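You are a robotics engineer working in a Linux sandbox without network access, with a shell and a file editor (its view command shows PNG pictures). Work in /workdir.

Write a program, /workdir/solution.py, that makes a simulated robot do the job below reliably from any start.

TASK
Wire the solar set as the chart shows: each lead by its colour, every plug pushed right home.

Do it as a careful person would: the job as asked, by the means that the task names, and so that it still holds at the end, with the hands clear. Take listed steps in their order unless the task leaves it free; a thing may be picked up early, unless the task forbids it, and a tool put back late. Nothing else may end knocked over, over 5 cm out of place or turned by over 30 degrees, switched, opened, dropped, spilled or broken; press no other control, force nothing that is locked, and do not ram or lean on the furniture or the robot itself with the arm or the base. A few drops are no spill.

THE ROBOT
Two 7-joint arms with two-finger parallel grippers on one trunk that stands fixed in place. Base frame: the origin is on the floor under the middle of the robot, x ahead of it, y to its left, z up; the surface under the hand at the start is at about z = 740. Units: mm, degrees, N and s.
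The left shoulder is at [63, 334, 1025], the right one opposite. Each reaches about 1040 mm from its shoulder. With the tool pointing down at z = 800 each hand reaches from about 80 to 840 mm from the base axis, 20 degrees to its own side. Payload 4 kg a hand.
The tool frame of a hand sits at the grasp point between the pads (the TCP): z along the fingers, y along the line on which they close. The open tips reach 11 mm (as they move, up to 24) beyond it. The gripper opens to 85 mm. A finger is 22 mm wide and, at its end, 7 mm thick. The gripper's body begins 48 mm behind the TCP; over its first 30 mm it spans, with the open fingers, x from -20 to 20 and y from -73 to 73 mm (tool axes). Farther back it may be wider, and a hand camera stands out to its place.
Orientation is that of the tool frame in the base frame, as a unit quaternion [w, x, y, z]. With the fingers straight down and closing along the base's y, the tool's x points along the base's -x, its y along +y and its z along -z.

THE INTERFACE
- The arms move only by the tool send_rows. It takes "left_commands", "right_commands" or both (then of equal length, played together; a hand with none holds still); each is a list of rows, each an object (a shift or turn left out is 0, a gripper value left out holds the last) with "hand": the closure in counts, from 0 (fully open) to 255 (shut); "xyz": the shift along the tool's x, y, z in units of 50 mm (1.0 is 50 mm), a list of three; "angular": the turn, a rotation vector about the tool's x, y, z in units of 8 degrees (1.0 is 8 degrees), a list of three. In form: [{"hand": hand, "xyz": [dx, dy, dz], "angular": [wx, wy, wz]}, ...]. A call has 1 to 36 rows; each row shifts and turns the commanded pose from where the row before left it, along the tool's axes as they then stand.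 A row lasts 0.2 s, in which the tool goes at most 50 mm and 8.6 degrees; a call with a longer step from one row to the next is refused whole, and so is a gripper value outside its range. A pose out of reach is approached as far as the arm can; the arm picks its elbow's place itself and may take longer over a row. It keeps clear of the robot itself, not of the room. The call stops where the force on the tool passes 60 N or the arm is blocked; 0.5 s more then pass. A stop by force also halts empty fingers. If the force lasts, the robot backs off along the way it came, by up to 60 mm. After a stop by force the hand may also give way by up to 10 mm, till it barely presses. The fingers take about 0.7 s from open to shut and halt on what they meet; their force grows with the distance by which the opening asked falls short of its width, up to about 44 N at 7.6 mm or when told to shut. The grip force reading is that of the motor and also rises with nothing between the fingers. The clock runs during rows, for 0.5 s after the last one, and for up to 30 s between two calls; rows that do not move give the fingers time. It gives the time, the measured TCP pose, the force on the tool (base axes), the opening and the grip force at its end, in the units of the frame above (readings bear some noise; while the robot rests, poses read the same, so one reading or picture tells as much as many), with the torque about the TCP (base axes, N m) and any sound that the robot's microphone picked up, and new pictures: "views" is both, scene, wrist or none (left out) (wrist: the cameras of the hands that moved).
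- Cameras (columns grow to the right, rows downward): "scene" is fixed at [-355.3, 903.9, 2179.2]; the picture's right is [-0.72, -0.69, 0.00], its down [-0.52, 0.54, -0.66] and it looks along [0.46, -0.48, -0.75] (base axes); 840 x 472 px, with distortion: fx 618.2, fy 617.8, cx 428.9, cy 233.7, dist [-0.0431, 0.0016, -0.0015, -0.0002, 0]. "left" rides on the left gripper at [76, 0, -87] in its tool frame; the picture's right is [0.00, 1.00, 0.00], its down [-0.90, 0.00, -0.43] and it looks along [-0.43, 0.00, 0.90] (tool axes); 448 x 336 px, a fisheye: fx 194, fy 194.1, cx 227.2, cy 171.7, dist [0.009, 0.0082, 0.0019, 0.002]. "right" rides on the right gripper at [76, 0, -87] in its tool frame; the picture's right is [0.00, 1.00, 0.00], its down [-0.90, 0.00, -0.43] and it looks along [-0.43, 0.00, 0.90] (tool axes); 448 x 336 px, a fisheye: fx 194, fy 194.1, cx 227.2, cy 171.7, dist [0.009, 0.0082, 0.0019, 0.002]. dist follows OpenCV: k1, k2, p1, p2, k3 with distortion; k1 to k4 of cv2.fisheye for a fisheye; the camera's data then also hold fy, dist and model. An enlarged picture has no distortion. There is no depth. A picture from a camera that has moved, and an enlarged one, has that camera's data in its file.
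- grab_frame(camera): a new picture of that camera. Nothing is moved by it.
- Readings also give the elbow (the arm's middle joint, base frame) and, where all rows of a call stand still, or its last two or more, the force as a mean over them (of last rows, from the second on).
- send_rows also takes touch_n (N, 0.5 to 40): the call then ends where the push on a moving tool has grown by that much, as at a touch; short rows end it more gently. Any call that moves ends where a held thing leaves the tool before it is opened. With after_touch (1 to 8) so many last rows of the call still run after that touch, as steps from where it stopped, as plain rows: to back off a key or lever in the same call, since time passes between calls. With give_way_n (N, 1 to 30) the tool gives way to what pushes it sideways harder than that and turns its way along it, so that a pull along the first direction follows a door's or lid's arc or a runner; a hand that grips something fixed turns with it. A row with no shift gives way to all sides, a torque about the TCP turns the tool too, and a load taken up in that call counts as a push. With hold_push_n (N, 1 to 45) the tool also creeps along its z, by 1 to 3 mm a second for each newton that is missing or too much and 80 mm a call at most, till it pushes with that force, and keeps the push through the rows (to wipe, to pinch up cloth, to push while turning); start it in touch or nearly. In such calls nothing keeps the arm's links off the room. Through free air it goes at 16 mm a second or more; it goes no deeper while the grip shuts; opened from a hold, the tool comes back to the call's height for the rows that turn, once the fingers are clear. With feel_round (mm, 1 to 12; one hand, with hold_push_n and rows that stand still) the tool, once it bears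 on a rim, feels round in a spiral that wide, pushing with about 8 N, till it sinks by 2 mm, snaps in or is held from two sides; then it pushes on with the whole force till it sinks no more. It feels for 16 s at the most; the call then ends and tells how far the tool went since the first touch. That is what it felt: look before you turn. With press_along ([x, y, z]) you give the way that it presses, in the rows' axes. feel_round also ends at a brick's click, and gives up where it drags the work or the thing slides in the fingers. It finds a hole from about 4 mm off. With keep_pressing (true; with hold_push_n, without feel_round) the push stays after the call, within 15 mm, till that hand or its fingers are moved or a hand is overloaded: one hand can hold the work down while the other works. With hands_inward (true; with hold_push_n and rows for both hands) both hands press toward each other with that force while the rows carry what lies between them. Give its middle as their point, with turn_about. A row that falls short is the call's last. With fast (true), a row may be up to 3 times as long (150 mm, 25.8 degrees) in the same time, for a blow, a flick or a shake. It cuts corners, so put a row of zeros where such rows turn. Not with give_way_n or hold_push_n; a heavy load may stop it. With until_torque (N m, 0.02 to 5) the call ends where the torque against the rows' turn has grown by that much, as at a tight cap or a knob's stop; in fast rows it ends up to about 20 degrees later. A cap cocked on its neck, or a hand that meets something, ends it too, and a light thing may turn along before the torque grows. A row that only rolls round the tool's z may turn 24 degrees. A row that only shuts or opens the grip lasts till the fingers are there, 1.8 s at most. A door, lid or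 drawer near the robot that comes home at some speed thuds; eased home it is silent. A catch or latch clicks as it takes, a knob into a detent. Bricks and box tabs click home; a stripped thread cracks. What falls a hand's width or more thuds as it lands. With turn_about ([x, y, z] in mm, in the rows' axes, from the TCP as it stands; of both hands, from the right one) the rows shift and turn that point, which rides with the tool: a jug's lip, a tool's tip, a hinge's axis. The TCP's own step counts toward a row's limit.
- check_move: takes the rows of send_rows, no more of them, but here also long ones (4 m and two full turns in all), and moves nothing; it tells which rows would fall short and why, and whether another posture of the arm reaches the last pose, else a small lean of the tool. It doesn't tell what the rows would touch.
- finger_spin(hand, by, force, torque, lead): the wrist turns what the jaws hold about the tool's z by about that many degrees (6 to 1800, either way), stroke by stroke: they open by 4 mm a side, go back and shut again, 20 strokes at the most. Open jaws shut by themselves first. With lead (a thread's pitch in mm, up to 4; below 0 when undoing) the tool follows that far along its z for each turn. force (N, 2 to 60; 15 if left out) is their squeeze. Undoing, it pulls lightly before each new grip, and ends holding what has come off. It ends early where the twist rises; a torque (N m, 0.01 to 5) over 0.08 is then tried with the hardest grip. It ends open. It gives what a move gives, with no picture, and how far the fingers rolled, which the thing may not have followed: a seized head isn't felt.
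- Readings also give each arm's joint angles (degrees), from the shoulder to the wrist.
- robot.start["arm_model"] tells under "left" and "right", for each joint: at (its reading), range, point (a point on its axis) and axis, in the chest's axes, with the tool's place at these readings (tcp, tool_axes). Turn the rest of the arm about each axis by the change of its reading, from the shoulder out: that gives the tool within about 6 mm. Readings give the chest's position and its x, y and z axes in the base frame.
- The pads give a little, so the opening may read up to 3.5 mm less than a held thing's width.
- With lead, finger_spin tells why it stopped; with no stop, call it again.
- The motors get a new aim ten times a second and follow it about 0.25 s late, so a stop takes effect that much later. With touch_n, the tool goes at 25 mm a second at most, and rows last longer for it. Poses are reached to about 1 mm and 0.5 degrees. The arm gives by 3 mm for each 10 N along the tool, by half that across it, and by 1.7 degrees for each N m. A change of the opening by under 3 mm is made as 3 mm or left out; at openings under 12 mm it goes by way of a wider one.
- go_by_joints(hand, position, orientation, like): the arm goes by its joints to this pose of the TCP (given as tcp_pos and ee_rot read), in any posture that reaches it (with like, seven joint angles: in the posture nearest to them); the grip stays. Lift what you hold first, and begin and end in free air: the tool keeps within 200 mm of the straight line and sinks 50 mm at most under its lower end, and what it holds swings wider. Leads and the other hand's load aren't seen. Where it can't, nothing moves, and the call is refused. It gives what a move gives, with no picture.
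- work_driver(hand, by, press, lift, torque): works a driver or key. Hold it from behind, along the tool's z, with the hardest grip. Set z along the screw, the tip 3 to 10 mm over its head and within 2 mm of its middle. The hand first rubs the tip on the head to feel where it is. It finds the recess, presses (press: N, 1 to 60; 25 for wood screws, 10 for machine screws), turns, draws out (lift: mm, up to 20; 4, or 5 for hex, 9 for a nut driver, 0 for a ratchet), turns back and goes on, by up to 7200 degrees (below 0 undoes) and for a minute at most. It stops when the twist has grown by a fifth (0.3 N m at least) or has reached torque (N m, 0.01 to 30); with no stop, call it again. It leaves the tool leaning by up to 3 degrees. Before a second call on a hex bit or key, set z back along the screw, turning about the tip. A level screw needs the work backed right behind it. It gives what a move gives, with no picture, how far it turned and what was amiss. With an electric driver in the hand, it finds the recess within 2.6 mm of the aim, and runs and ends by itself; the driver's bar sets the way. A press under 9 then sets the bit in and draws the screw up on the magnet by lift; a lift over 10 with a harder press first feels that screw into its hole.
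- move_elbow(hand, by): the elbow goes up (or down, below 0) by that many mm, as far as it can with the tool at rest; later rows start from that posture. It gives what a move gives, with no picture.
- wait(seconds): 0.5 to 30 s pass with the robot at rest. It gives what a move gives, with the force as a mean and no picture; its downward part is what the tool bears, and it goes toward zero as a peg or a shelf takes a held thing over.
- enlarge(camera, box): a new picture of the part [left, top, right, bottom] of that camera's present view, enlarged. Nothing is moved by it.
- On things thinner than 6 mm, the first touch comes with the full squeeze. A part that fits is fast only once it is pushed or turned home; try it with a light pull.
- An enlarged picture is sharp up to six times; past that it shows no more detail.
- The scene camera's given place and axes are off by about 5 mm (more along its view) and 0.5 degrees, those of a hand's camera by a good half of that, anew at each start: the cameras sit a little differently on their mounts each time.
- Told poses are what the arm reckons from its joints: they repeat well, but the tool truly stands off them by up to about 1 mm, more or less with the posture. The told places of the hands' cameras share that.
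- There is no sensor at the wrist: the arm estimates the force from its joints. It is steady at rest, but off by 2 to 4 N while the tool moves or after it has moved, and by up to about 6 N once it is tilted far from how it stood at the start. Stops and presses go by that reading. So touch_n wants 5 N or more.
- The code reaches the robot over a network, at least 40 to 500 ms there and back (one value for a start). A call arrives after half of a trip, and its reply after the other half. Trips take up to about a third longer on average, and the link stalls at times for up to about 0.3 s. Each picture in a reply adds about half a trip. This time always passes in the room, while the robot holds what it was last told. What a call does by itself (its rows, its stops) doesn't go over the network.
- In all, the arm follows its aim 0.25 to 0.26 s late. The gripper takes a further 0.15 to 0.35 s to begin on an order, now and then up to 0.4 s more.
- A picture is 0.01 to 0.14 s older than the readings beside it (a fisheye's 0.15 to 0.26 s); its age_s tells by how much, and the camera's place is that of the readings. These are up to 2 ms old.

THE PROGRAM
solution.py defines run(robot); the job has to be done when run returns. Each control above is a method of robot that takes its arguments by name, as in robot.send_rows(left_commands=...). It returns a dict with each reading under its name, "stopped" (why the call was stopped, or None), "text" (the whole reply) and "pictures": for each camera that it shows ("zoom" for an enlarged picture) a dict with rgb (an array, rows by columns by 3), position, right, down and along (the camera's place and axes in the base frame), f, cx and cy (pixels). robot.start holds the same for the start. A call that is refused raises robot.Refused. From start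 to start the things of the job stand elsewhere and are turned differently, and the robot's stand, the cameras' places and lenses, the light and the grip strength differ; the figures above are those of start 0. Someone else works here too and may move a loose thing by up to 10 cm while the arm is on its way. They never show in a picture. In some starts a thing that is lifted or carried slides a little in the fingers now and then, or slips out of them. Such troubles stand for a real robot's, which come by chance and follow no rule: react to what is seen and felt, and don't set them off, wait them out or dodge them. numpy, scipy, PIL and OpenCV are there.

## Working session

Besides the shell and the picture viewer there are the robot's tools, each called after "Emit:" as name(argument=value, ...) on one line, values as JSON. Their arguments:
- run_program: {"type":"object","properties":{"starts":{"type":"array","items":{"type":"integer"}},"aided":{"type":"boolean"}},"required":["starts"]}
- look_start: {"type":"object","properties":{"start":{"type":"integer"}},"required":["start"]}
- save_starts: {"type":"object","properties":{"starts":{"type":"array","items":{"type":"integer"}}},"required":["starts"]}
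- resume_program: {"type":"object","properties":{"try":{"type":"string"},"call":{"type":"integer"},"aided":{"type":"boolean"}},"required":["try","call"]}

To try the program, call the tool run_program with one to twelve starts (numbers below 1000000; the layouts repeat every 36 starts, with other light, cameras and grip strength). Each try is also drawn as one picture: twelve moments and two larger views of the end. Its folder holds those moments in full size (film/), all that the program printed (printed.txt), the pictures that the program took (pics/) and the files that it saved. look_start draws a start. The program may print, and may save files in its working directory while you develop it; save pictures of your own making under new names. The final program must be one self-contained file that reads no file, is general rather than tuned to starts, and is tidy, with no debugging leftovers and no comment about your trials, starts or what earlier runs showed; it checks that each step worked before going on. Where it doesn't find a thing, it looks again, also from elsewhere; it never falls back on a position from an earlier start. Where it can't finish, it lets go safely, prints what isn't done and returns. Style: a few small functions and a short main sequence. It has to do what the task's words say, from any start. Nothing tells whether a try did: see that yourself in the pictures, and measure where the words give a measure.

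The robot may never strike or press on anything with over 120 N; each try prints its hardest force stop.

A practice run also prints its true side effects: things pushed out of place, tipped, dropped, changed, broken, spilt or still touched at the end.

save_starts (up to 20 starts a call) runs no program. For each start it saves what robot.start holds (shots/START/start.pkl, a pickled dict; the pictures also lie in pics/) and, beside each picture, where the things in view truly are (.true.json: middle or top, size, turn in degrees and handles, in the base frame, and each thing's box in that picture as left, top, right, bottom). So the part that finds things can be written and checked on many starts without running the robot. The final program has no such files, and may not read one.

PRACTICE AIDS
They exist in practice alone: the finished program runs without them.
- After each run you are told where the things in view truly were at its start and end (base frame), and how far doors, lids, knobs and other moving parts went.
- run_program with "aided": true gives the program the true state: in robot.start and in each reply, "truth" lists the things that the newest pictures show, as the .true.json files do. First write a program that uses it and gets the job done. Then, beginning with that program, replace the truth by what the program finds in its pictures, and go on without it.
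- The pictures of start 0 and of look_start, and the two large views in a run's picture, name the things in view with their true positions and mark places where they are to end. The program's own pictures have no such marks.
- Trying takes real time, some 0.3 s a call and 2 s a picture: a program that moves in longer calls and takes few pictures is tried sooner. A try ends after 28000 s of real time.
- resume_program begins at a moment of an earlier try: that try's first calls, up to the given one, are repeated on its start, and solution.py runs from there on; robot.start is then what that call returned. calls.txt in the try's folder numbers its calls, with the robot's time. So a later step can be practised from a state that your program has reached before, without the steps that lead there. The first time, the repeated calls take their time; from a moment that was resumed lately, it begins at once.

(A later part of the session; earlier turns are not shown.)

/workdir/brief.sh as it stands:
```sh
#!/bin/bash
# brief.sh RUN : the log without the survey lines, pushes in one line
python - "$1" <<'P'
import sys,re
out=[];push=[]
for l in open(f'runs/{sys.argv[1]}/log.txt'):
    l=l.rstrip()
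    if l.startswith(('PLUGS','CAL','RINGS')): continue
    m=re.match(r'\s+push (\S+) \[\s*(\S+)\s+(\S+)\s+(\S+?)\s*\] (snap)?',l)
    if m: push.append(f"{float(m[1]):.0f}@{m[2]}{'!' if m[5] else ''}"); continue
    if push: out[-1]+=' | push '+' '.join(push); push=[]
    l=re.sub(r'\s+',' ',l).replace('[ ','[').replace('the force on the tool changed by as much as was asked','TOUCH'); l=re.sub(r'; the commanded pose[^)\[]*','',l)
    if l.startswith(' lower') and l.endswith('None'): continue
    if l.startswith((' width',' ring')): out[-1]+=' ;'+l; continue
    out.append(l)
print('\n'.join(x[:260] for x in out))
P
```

Emit:
run_program(starts=[1,3,4,5,6,7,8,9,10,11,12,13], aided=true)

```text
start 1: the program ran to its end; ended at 473 s after 318 calls; force stops 0; side effects: none; picture: runs/019_start1/film.png
truly, at the start (base frame, mm): yellow lead middle [444.0, -115.0, 743.0]; yellow plug middle [552.0, -84.0, 748.0], turned -116.0 degrees; yellow plug middle [487.0, -219.0, 748.0], turned -116.0 degrees; red lead middle [429.0, -386.0, 743.0]; red plug middle [492.0, -293.0, 748.0], turned -76.0 degrees; red plug middle [528.0, -439.0, 748.0], turned -76.0 degrees; white lead middle [462.0, 347.0, 743.0]; white plug middle [560.0, 403.0, 748.0], turned -102.0 degrees; white plug middle [528.0, 256.0, 748.0], turned -102.0 degrees; blue lead middle [492.0, 67.0, 743.0]; blue plug middle [586.0, 129.0, 748.0], turned -98.0 degrees; blue plug middle [564.0, -20.0, 748.0], turned -98.0 degrees
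truly, at the end (base frame, mm): yellow lead middle [542.0, 137.0, 757.0]; yellow plug middle [641.0, 310.0, 780.0], turned -90.0 degrees; yellow plug middle [641.0, -26.0, 780.0], turned -90.0 degrees; red lead middle [429.0, -386.0, 743.0]; red plug middle [492.0, -293.0, 748.0], turned -76.0 degrees; red plug middle [528.0, -439.0, 748.0], turned -76.0 degrees; white lead middle [463.0, 347.0, 743.0]; white plug middle [560.0, 403.0, 748.0], turned -102.0 degrees; white plug middle [528.0, 256.0, 748.0], turned -102.0 degrees; blue lead middle [493.0, 67.0, 743.0]; blue plug middle [586.0, 129.0, 748.0], turned -98.0 degrees; blue plug middle [564.0, -20.0, 748.0], turned -98.0 degrees
Not done: the red plug is not in BATTERY (CONTROLLER).
Not done: the blue plug is not in PUMP (CONTROLLER).
Not done: the white plug is not in LAMP (CONTROLLER).
Not done: the red plug is not in BATTERY (BATTERY).
Not done: the blue plug is not in PUMP (PUMP).
Not done: the white plug is not in LAMP (LAMP).

start 3: the program ran to its end; ended at 1087 s after 622 calls; force stops 0; side effects: none; picture: runs/019_start3/film.png
truly, at the start (base frame, mm): yellow lead middle [493.0, -71.0, 743.0]; yellow plug middle [574.0, 5.0, 748.0], turned -89.0 degrees; yellow plug middle [577.0, -145.0, 748.0], turned -89.0 degrees; red lead middle [387.0, -343.0, 742.0]; red plug middle [447.0, -248.0, 748.0], turned -75.0 degrees; red plug middle [487.0, -393.0, 748.0], turned -75.0 degrees; white lead middle [536.0, 248.0, 744.0]; white plug middle [599.0, 280.0, 751.0], turned -90.0 degrees; white plug middle [615.0, 135.0, 748.0], turned -86.0 degrees; blue lead middle [478.0, 164.0, 743.0]; blue plug middle [588.0, 186.0, 748.0], turned -120.0 degrees; blue plug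 middle [512.0, 57.0, 748.0], turned -120.0 degrees
truly, at the end (base frame, mm): yellow lead middle [546.0, 169.0, 755.0]; yellow plug middle [641.0, 360.0, 780.0], turned -89.0 degrees; yellow plug middle [641.0, 24.0, 780.0], turned -90.0 degrees; red lead middle [387.0, -343.0, 742.0]; red plug middle [447.0, -248.0, 748.0], turned -75.0 degrees; red plug middle [487.0, -393.0, 748.0], turned -75.0 degrees; white lead middle [537.0, 244.0, 744.0]; white plug middle [600.0, 280.0, 751.0], turned -90.0 degrees; white plug middle [615.0, 130.0, 749.0], turned -77.0 degrees; blue lead middle [542.0, -100.0, 748.0]; blue plug middle [589.0, 163.0, 748.0], turned -42.0 degrees; blue plug middle [641.0, -335.0, 780.0], turned -91.0 degrees
Not done: the red plug is not in BATTERY (CONTROLLER).
Not done: the blue plug is not in PUMP (CONTROLLER).
Not done: the white plug is not in LAMP (CONTROLLER).
Not done: the red plug is not in BATTERY (BATTERY).
Not done: the white plug is not in LAMP (LAMP).

start 4: the program ran to its end; ended at 818 s after 493 calls; force stops 0; side effects: none; picture: runs/019_start4/film.png
truly, at the start (base frame, mm): yellow lead middle [468.0, -41.0, 743.0]; yellow plug middle [576.0, -8.0, 748.0], turned -111.0 degrees; yellow plug middle [514.0, -144.0, 748.0], turned -114.0 degrees; red lead middle [482.0, -337.0, 743.0]; red plug middle [518.0, -230.0, 748.0], turned -61.0 degrees; red plug middle [591.0, -361.0, 748.0], turned -61.0 degrees; white lead middle [462.0, 304.0, 743.0]; white plug middle [499.0, 410.0, 748.0], turned -62.0 degrees; white plug middle [570.0, 277.0, 748.0], turned -62.0 degrees; blue lead middle [480.0, 85.0, 743.0]; blue plug middle [531.0, 183.0, 748.0], turned -69.0 degrees; blue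 plug middle [588.0, 44.0, 748.0], turned -66.0 degrees
truly, at the end (base frame, mm): yellow lead middle [559.0, 192.0, 753.0]; yellow plug middle [641.0, 360.0, 780.0], turned -90.0 degrees; yellow plug middle [641.0, 24.0, 780.0], turned -91.0 degrees; red lead middle [561.0, 116.0, 753.0]; red plug middle [641.0, 195.0, 780.0], turned -90.0 degrees; red plug middle [641.0, 72.0, 780.0], turned -90.0 degrees; white lead middle [565.0, -125.0, 753.0]; white plug middle [641.0, -72.0, 780.0], turned -90.0 degrees; white plug middle [641.0, -185.0, 780.0], turned -90.0 degrees; blue lead middle [559.0, -172.0, 752.0]; blue plug middle [641.0, -24.0, 780.0], turned -90.0 degrees; blue plug middle [641.0, -335.0, 780.0], turned -91.0 degrees

start 5: the program ran to its end; ended at 866 s after 496 calls; force stops 0; side effects: none; picture: runs/019_start5/film.png
truly, at the start (base frame, mm): yellow lead middle [504.0, -111.0, 743.0]; yellow plug middle [605.0, -64.0, 748.0], turned -107.0 degrees; yellow plug middle [561.0, -207.0, 748.0], turned -107.0 degrees; red lead middle [406.0, -351.0, 743.0]; red plug middle [491.0, -278.0, 748.0], turned -92.0 degrees; red plug middle [487.0, -428.0, 748.0], turned -92.0 degrees; white lead middle [480.0, 315.0, 743.0]; white plug middle [531.0, 415.0, 748.0], turned -69.0 degrees; white plug middle [585.0, 275.0, 748.0], turned -69.0 degrees; blue lead middle [501.0, 80.0, 743.0]; blue plug middle [585.0, 154.0, 748.0], turned -90.0 degrees; blue plug middle [585.0, 4.0, 748.0], turned -90.0 degrees
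truly, at the end (base frame, mm): yellow lead middle [562.0, 192.0, 751.0]; yellow plug middle [641.0, 360.0, 780.0], turned -90.0 degrees; yellow plug middle [640.0, 24.0, 779.0], turned -91.0 degrees; red lead middle [560.0, 131.0, 754.0]; red plug middle [641.0, 195.0, 780.0], turned -90.0 degrees; red plug middle [641.0, 72.0, 780.0], turned -90.0 degrees; white lead middle [547.0, -111.0, 763.0]; white plug middle [641.0, -72.0, 780.0], turned -90.0 degrees; white plug middle [641.0, -185.0, 780.0], turned -90.0 degrees; blue lead middle [563.0, -184.0, 752.0]; blue plug middle [641.0, -24.0, 780.0], turned -89.0 degrees; blue plug middle [641.0, -335.0, 780.0], turned -91.0 degrees

start 6: the program ran to its end; ended at 1098 s after 536 calls; force stops 0; side effects: none; picture: runs/019_start6/film.png
truly, at the start (base frame, mm): yellow lead middle [362.0, -154.0, 743.0]; yellow plug middle [428.0, -63.0, 748.0], turned -78.0 degrees; yellow plug middle [459.0, -210.0, 748.0], turned -78.0 degrees; red lead middle [319.0, -348.0, 743.0]; red plug middle [402.0, -272.0, 748.0], turned -90.0 degrees; red plug middle [403.0, -422.0, 748.0], turned -90.0 degrees; white lead middle [434.0, 251.0, 743.0]; white plug middle [502.0, 299.0, 752.0], turned -84.0 degrees; white plug middle [515.0, 143.0, 748.0], turned -86.0 degrees; blue lead middle [349.0, 51.0, 743.0]; blue plug middle [430.0, 128.0, 748.0], turned -88.0 degrees; blue plug middle [434.0, -22.0, 748.0], turned -88.0 degrees; wiring chart middle [807.0, 71.0, 873.0], turned -90.0 degrees
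truly, at the end (base frame, mm): yellow lead middle [460.0, 195.0, 753.0]; yellow plug middle [541.0, 360.0, 780.0], turned -89.0 degrees; yellow plug middle [541.0, 24.0, 780.0], turned -90.0 degrees; red lead middle [458.0, 128.0, 753.0]; red plug middle [541.0, 195.0, 780.0], turned -90.0 degrees; red plug middle [540.0, 72.0, 780.0], turned -90.0 degrees; white lead middle [467.0, -90.0, 765.0]; white plug middle [541.0, -72.0, 780.0], turned -90.0 degrees; white plug middle [541.0, -185.0, 780.0], turned -90.0 degrees; blue lead middle [458.0, -179.0, 752.0]; blue plug middle [541.0, -24.0, 780.0], turned -90.0 degrees; blue plug middle [541.0, -335.0, 780.0], turned -90.0 degrees

start 7: the program ran to its end; ended at 1058 s after 546 calls; force stops 0; side effects: none; picture: runs/019_start7/film.png
truly, at the start (base frame, mm): yellow lead middle [456.0, -189.0, 743.0]; yellow plug middle [521.0, -98.0, 748.0], turned -77.0 degrees; yellow plug middle [554.0, -244.0, 748.0], turned -77.0 degrees; red lead middle [471.0, -369.0, 743.0]; red plug middle [555.0, -294.0, 748.0], turned -90.0 degrees; red plug middle [554.0, -444.0, 748.0], turned -90.0 degrees; white lead middle [356.0, 175.0, 738.0]; white plug middle [421.0, 266.0, 748.0], turned -78.0 degrees; white plug middle [453.0, 119.0, 748.0], turned -78.0 degrees; blue lead middle [502.0, 155.0, 743.0]; blue plug middle [606.0, 198.0, 748.0], turned -109.0 degrees; blue plug middle [556.0, 57.0, 748.0], turned -109.0 degrees
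truly, at the end (base frame, mm): yellow lead middle [560.0, 143.0, 752.0]; yellow plug middle [641.0, 310.0, 780.0], turned -89.0 degrees; yellow plug middle [641.0, -26.0, 780.0], turned -91.0 degrees; red lead middle [559.0, 75.0, 754.0]; red plug middle [641.0, 145.0, 780.0], turned -90.0 degrees; red plug middle [641.0, 22.0, 780.0], turned -90.0 degrees; white lead middle [560.0, -172.0, 754.0]; white plug middle [641.0, -122.0, 780.0], turned -90.0 degrees; white plug middle [641.0, -235.0, 780.0], turned -90.0 degrees; blue lead middle [535.0, -227.0, 754.0]; blue plug middle [641.0, -385.0, 780.0], turned -90.0 degrees; blue plug middle [641.0, -74.0, 780.0], turned -90.0 degrees

start 8: the program ran to its end; ended at 986 s after 503 calls; force stops 0; side effects: none; picture: runs/019_start8/film.png
truly, at the start (base frame, mm): yellow lead middle [498.0, -185.0, 743.0]; yellow plug middle [544.0, -83.0, 748.0], turned -66.0 degrees; yellow plug middle [604.0, -221.0, 748.0], turned -66.0 degrees; red lead middle [540.0, -362.0, 743.0]; red plug middle [644.0, -319.0, 748.0], turned -110.0 degrees; red plug middle [594.0, -461.0, 748.0], turned -110.0 degrees; white lead middle [543.0, 278.0, 743.0]; white plug middle [571.0, 386.0, 748.0], turned -57.0 degrees; white plug middle [654.0, 261.0, 748.0], turned -57.0 degrees; blue lead middle [507.0, 1.0, 743.0]; blue plug middle [538.0, 33.0, 748.0], turned -54.0 degrees; blue plug middle [627.0, -88.0, 748.0], turned -54.0 degrees
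truly, at the end (base frame, mm): yellow lead middle [611.0, 141.0, 753.0]; yellow plug middle [691.0, 310.0, 780.0], turned -89.0 degrees; yellow plug middle [691.0, -26.0, 780.0], turned -90.0 degrees; red lead middle [609.0, 76.0, 752.0]; red plug middle [691.0, 145.0, 780.0], turned -90.0 degrees; red plug middle [691.0, 22.0, 780.0], turned -90.0 degrees; white lead middle [606.0, -165.0, 761.0]; white plug middle [691.0, -122.0, 780.0], turned -90.0 degrees; white plug middle [691.0, -235.0, 780.0], turned -90.0 degrees; blue lead middle [638.0, -172.0, 754.0]; blue plug middle [691.0, -74.0, 780.0], turned -90.0 degrees; blue plug middle [691.0, -385.0, 780.0], turned -90.0 degrees

start 9: the program ran to its end; ended at 391 s after 294 calls; force stops 0; side effects: none; picture: runs/019_start9/film.png
truly, at the start (base frame, mm): yellow lead middle [492.0, -78.0, 743.0]; yellow plug middle [586.0, -17.0, 748.0], turned -99.0 degrees; yellow plug middle [562.0, -165.0, 748.0], turned -99.0 degrees; red lead middle [569.0, -261.0, 743.0]; red plug middle [630.0, -152.0, 748.0], turned -80.0 degrees; red plug middle [657.0, -299.0, 748.0], turned -79.0 degrees; white lead middle [596.0, 478.0, 743.0]; white plug middle [703.0, 511.0, 748.0], turned -115.0 degrees; white plug middle [640.0, 375.0, 748.0], turned -115.0 degrees; blue lead middle [551.0, 179.0, 743.0]; blue plug middle [593.0, 283.0, 748.0], turned -64.0 degrees; blue plug middle [660.0, 148.0, 748.0], turned -64.0 degrees
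truly, at the end (base frame, mm): yellow lead middle [588.0, 233.0, 756.0]; yellow plug middle [691.0, 410.0, 780.0], turned -90.0 degrees; yellow plug middle [691.0, 74.0, 780.0], turned -90.0 degrees; red lead middle [569.0, -261.0, 743.0]; red plug middle [630.0, -152.0, 748.0], turned -79.0 degrees; red plug middle [657.0, -299.0, 748.0], turned -79.0 degrees; white lead middle [596.0, 478.0, 743.0]; white plug middle [703.0, 511.0, 748.0], turned -115.0 degrees; white plug middle [640.0, 375.0, 748.0], turned -115.0 degrees; blue lead middle [550.0, 182.0, 743.0]; blue plug middle [597.0, 284.0, 748.0], turned -68.0 degrees; blue plug middle [660.0, 148.0, 748.0], turned -64.0 degrees
Not done: the red plug is not in BATTERY (CONTROLLER).
Not done: the blue plug is not in PUMP (CONTROLLER).
Not done: the white plug is not in LAMP (CONTROLLER).
Not done: the red plug is not in BATTERY (BATTERY).
Not done: the blue plug is not in PUMP (PUMP).
Not done: the white plug is not in LAMP (LAMP).

start 10: the program ran to its end; ended at 1200 s after 612 calls; force stops 0; side effects: none; picture: runs/019_start10/film.png
truly, at the start (base frame, mm): yellow lead middle [449.0, -22.0, 743.0]; yellow plug middle [556.0, 6.0, 748.0], turned -118.0 degrees; yellow plug middle [487.0, -127.0, 748.0], turned -118.0 degrees; red lead middle [550.0, -396.0, 743.0]; red plug middle [577.0, -287.0, 748.0], turned -56.0 degrees; red plug middle [661.0, -412.0, 748.0], turned -56.0 degrees; white lead middle [488.0, 379.0, 743.0]; white plug middle [587.0, 432.0, 748.0], turned -104.0 degrees; white plug middle [550.0, 286.0, 748.0], turned -104.0 degrees; blue lead middle [442.0, 138.0, 743.0]; blue plug middle [510.0, 225.0, 748.0], turned -78.0 degrees; blue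 plug middle [538.0, 77.0, 748.0], turned -86.0 degrees
truly, at the end (base frame, mm): yellow lead middle [560.0, 225.0, 753.0]; yellow plug middle [641.0, 410.0, 780.0], turned -89.0 degrees; yellow plug middle [640.0, 74.0, 779.0], turned -91.0 degrees; red lead middle [560.0, 176.0, 753.0]; red plug middle [641.0, 245.0, 780.0], turned -90.0 degrees; red plug middle [641.0, 122.0, 781.0], turned -90.0 degrees; white lead middle [563.0, -72.0, 754.0]; white plug middle [641.0, -22.0, 780.0], turned -90.0 degrees; white plug middle [641.0, -135.0, 780.0], turned -90.0 degrees; blue lead middle [560.0, -120.0, 751.0]; blue plug middle [641.0, 26.0, 780.0], turned -89.0 degrees; blue plug middle [641.0, -285.0, 780.0], turned -90.0 degrees

start 11: the program ran to its end; ended at 1000 s after 567 calls; force stops 0; side effects: none; picture: runs/019_start11/film.png
truly, at the start (base frame, mm): yellow lead middle [345.0, -47.0, 743.0]; yellow plug middle [451.0, -10.0, 748.0], turned -113.0 degrees; yellow plug middle [393.0, -149.0, 748.0], turned -113.0 degrees; red lead middle [356.0, -228.0, 743.0]; red plug middle [460.0, -186.0, 748.0], turned -110.0 degrees; red plug middle [408.0, -327.0, 748.0], turned -110.0 degrees; white lead middle [276.0, 349.0, 741.0]; white plug middle [333.0, 445.0, 748.0], turned -73.0 degrees; white plug middle [377.0, 302.0, 748.0], turned -73.0 degrees; blue lead middle [349.0, 205.0, 743.0]; blue plug middle [463.0, 224.0, 748.0], turned -127.0 degrees; blue plug middle [373.0, 104.0, 748.0], turned -127.0 degrees; wiring chart middle [809.0, -105.0, 873.0], turned -82.0 degrees
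truly, at the end (base frame, mm): yellow lead middle [457.0, 232.0, 751.0]; yellow plug middle [541.0, 410.0, 780.0], turned -90.0 degrees; yellow plug middle [541.0, 74.0, 780.0], turned -90.0 degrees; red lead middle [463.0, 174.0, 753.0]; red plug middle [541.0, 245.0, 780.0], turned -90.0 degrees; red plug middle [541.0, 122.0, 780.0], turned -90.0 degrees; white lead middle [461.0, -78.0, 754.0]; white plug middle [541.0, -22.0, 780.0], turned -90.0 degrees; white plug middle [541.0, -135.0, 780.0], turned -90.0 degrees; blue lead middle [452.0, -129.0, 753.0]; blue plug middle [541.0, 26.0, 780.0], turned -90.0 degrees; blue plug middle [541.0, -285.0, 780.0], turned -91.0 degrees

start 12: the program ran to its end; ended at 1520 s after 674 calls; force stops 0; side effects: none; picture: runs/019_start12/film.png
truly, at the start (base frame, mm): yellow lead middle [368.0, -155.0, 743.0]; yellow plug middle [475.0, -122.0, 748.0], turned -115.0 degrees; yellow plug middle [412.0, -258.0, 748.0], turned -115.0 degrees; red lead middle [394.0, -314.0, 743.0]; red plug middle [501.0, -281.0, 748.0], turned -115.0 degrees; red plug middle [438.0, -417.0, 748.0], turned -115.0 degrees; white lead middle [414.0, 255.0, 743.0]; white plug middle [503.0, 323.0, 748.0], turned -95.0 degrees; white plug middle [491.0, 174.0, 748.0], turned -95.0 degrees; blue lead middle [342.0, 85.0, 743.0]; blue plug middle [423.0, 163.0, 748.0], turned -88.0 degrees; blue plug middle [427.0, 13.0, 748.0], turned -88.0 degrees; wiring chart middle [856.0, -125.0, 873.0], turned -86.0 degrees
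truly, at the end (base frame, mm): yellow lead middle [462.0, 139.0, 753.0]; yellow plug middle [541.0, 310.0, 780.0], turned -90.0 degrees; yellow plug middle [541.0, -26.0, 780.0], turned -91.0 degrees; red lead middle [459.0, 73.0, 752.0]; red plug middle [541.0, 145.0, 780.0], turned -90.0 degrees; red plug middle [541.0, 22.0, 780.0], turned -90.0 degrees; white lead middle [459.0, -177.0, 753.0]; white plug middle [541.0, -122.0, 780.0], turned -90.0 degrees; white plug middle [541.0, -235.0, 780.0], turned -90.0 degrees; blue lead middle [462.0, -231.0, 753.0]; blue plug middle [540.0, -74.0, 780.0], turned -90.0 degrees; blue plug middle [540.0, -385.0, 780.0], turned -91.0 degrees

start 13: the program ran to its end; ended at 899 s after 518 calls; force stops 0; side effects: none; picture: runs/019_start13/film.png
truly, at the start (base frame, mm): yellow lead middle [479.0, -158.0, 743.0]; yellow plug middle [573.0, -97.0, 748.0], turned -99.0 degrees; yellow plug middle [549.0, -245.0, 748.0], turned -99.0 degrees; red lead middle [501.0, -464.0, 743.0]; red plug middle [529.0, -356.0, 748.0], turned -57.0 degrees; red plug middle [611.0, -481.0, 748.0], turned -57.0 degrees; white lead middle [461.0, 260.0, 743.0]; white plug middle [546.0, 332.0, 748.0], turned -92.0 degrees; white plug middle [542.0, 182.0, 748.0], turned -91.0 degrees; blue lead middle [546.0, -2.0, 743.0]; blue plug middle [619.0, 84.0, 748.0], turned -82.0 degrees; blue plug middle [639.0, -65.0, 748.0], turned -82.0 degrees
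truly, at the end (base frame, mm): yellow lead middle [607.0, 142.0, 752.0]; yellow plug middle [691.0, 310.0, 780.0], turned -90.0 degrees; yellow plug middle [691.0, -26.0, 780.0], turned -90.0 degrees; red lead middle [610.0, 80.0, 754.0]; red plug middle [691.0, 145.0, 780.0], turned -90.0 degrees; red plug middle [691.0, 22.0, 780.0], turned -90.0 degrees; white lead middle [597.0, -161.0, 763.0]; white plug middle [691.0, -122.0, 780.0], turned -90.0 degrees; white plug middle [691.0, -235.0, 780.0], turned -90.0 degrees; blue lead middle [617.0, -236.0, 752.0]; blue plug middle [691.0, -74.0, 780.0], turned -89.0 degrees; blue plug middle [691.0, -385.0, 780.0], turned -91.0 degrees
```

```bash
cd /workdir; sed -i "s/^    l=re.sub(r'\\\\s+',' ',l).replace('\[ ','\[')/    l=re.sub(r'\\\\s+',' ',l).replace('[ ','[').replace('the force on the tool changed by as much as was asked','TOUCH'); l=re.sub(r'; the commanded pose[^)\\\\[]*','',l)/" brief.sh; ./brief.sh 019_start1 | sed -n '9,22p' | cut -c1-200; echo; ./brief.sh 019_start9 | sed -n '9,18p'| cut -c1-200; echo;  ./brief.sh 019_start3 | grep -v -E "held|lower" | sed -n '7,70p' | cut -c1-170; tail -qn1 runs/019*/log.txt | cut -c1-30 | tr '\n' ';'
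```

```text
 held [-0.2 0. 0.1] dip 0.2 0.62 at [475.7 -68.4 747.8] | true [475. -68. 748.] yaw -62 tilt 90
 held [0.3 0.1 -0.5] dip 0.2 0.67 at [605.2 -25.5 775.3] | true [604. -25. 776.] yaw 0 tilt 89 ; ring [654. -26.2 780.3] 0.76 | push 0@3.6 5@6.2 9@7.5 11@10.1 14@12.2! 22@12.3
JOB right blue [566. -24.6 748. ] PUMP PUMP 195.7 call 120
 TROUBLE the blue plug is not where it was
JOB right blue [564. -18.9 748. ] PUMP PUMP 227.2 call 142
 TROUBLE the blue plug is not where it was
JOB right blue [566. -24.2 748. ] PUMP PUMP 255.9 call 163
 TROUBLE the blue plug is not where it was
JOB right blue [564. -24.4 748. ] PUMP PUMP 284.7 call 184
 TROUBLE the blue plug is not where it was
JOB right blue [564. -19.2 748. ] PUMP PUMP 313.9 call 205
 TROUBLE the blue plug is not where it was
JOB right blue [566. -22.1 748. ] PUMP PUMP 344.7 call 226
 TROUBLE the blue plug is not where it was

 held [-2.2 -0.1 -0.4] dip 0.6 0.63 at [552.7 25.5 748.7] | true [554. 25. 748.] yaw -55 tilt 90
 held [-2.3 -0. -0.2] dip 0.5 0.65 at [655.1 71.6 776.8] | true [657. 72. 776.] yaw 0 tilt 90 ; ring [705. 73.1 779.8] 0.76 | push 8@1.4 12@2.8 14@6. 18@8.! 25@8.3
JOB right blue [657. 147.2 748. ] PUMP PUMP 193.5 call 119
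 TROUBLE the right hand has no way there
JOB right blue [659. 147.4 748. ] PUMP PUMP 214.3 call 138
 TROUBLE the right hand has no way there
JOB right blue [657. 146.6 748. ] PUMP PUMP 235.1 call 157
 TROUBLE the right hand has no way there
JOB right blue [659. 148.6 748. ] PUMP PUMP 255.9 call 176
 TROUBLE the right hand has no way there

JOB right blue [503. 71.5 748. ] PUMP PUMP 222.1 call 121
 close [504.8 72.3 748. ] -26 0.6 level 0.0 | true [506. 72. 748.] yaw -26 tilt 90
 crowd 0.238 under [15, 20]
 pull [464.6 92.4 744. ] -26 0 way 45 ; width 2.8
 set down [523. -100. 748.] -26
JOB right blue [523. -100.3 748. ] PUMP PUMP 295.8 call 156
 close [523.3 -98.4 748. ] -36 0.64 level 0.0 | true [523. -98. 748.] yaw -35 tilt 90
 crowd 0.0 under [] ; width 15.6
JOB left blue [589. 172.3 748. ] PUMP CONTROLLER 378.9 call 197
 close [589. 172.9 748. ] 53 0.63 level 0.0 | true [590. 172. 748.] yaw 54 tilt 90
 crowd 0.137 under [30, 35, 55, 60, 65, 70, 75, 80, 85, 90, 95]
 pull [495.8 63.8 744. ] 65 0 way 145 ; width 6.4
 TROUBLE the fingers closed to 6.4 mm






JOB left blue [589. 168.8 748. ] PUMP CONTROLLER 454.1 call 241
 close [589.2 170.3 748. ] 52 0.62 level 0.0 | true [590. 170. 748.] yaw 53 tilt 90
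 pull [495.9 61.7 744. ] 67 0 way 145 ; width 6.4
 TROUBLE the fingers closed to 6.4 mm






JOB left blue [589. 167.8 748. ] PUMP CONTROLLER 526.9 call 285
 close [588.5 168.9 748. ] 52 0.63 level 0.0 | true [590. 169. 748.] yaw 52 tilt 90
 pull [497. 64.7 744. ] 64 0 way 140 ; width 6.0
 TROUBLE the fingers closed to 6.0 mm






JOB left blue [589. 166.2 748. ] PUMP CONTROLLER 598.4 call 329
 close [589.2 167.8 748. ] 51 0.63 level 0.0 | true [590. 167. 748.] yaw 51 tilt 90
 pull [497.3 63.8 744. ] 63 0 way 140 ; width 6.4
 TROUBLE the fingers closed to 6.4 mm






JOB left blue [589. 166.6 748. ] PUMP CONTROLLER 673.1 call 373
 close [588.6 166.5 748. ] 51 0.63 level 0.0 | true [590. 166. 748.] yaw 51 tilt 90
 pull [498.9 66.8 744. ] 60 0 way 135 ; width 6.4
 TROUBLE the fingers closed to 6.4 mm






JOB left blue [589. 163.5 748. ] PUMP CONTROLLER 746.5 call 417
 close [588.7 165.9 748. ] 50 0.63 level 0.0 | true [590. 165. 748.] yaw 50 tilt 90
 pull [499.1 66.3 744. ] 59 0 way 135 ; width 5.6
 TROUBLE the fingers closed to 5.6 mm

END 473.4 318 1023 {'send_rows;END 1200.3 612 3176 {'send_row;END 999.9 567 2851 {'send_rows;END 1519.7 674 3589 {'send_row;END 899.1 518 2551 {'send_rows;END 1086.9 622 2645 {'send_row;END 818.0 493 2420 {'send_rows;END 866.3 496 2556 {'send_rows;END 1097.7 536 3033 {'send_row;END 1057.7 546 2992 {'send_row;END 986.3 503 2726 {'send_rows;END 390.8 294 860 {'send_rows';
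```

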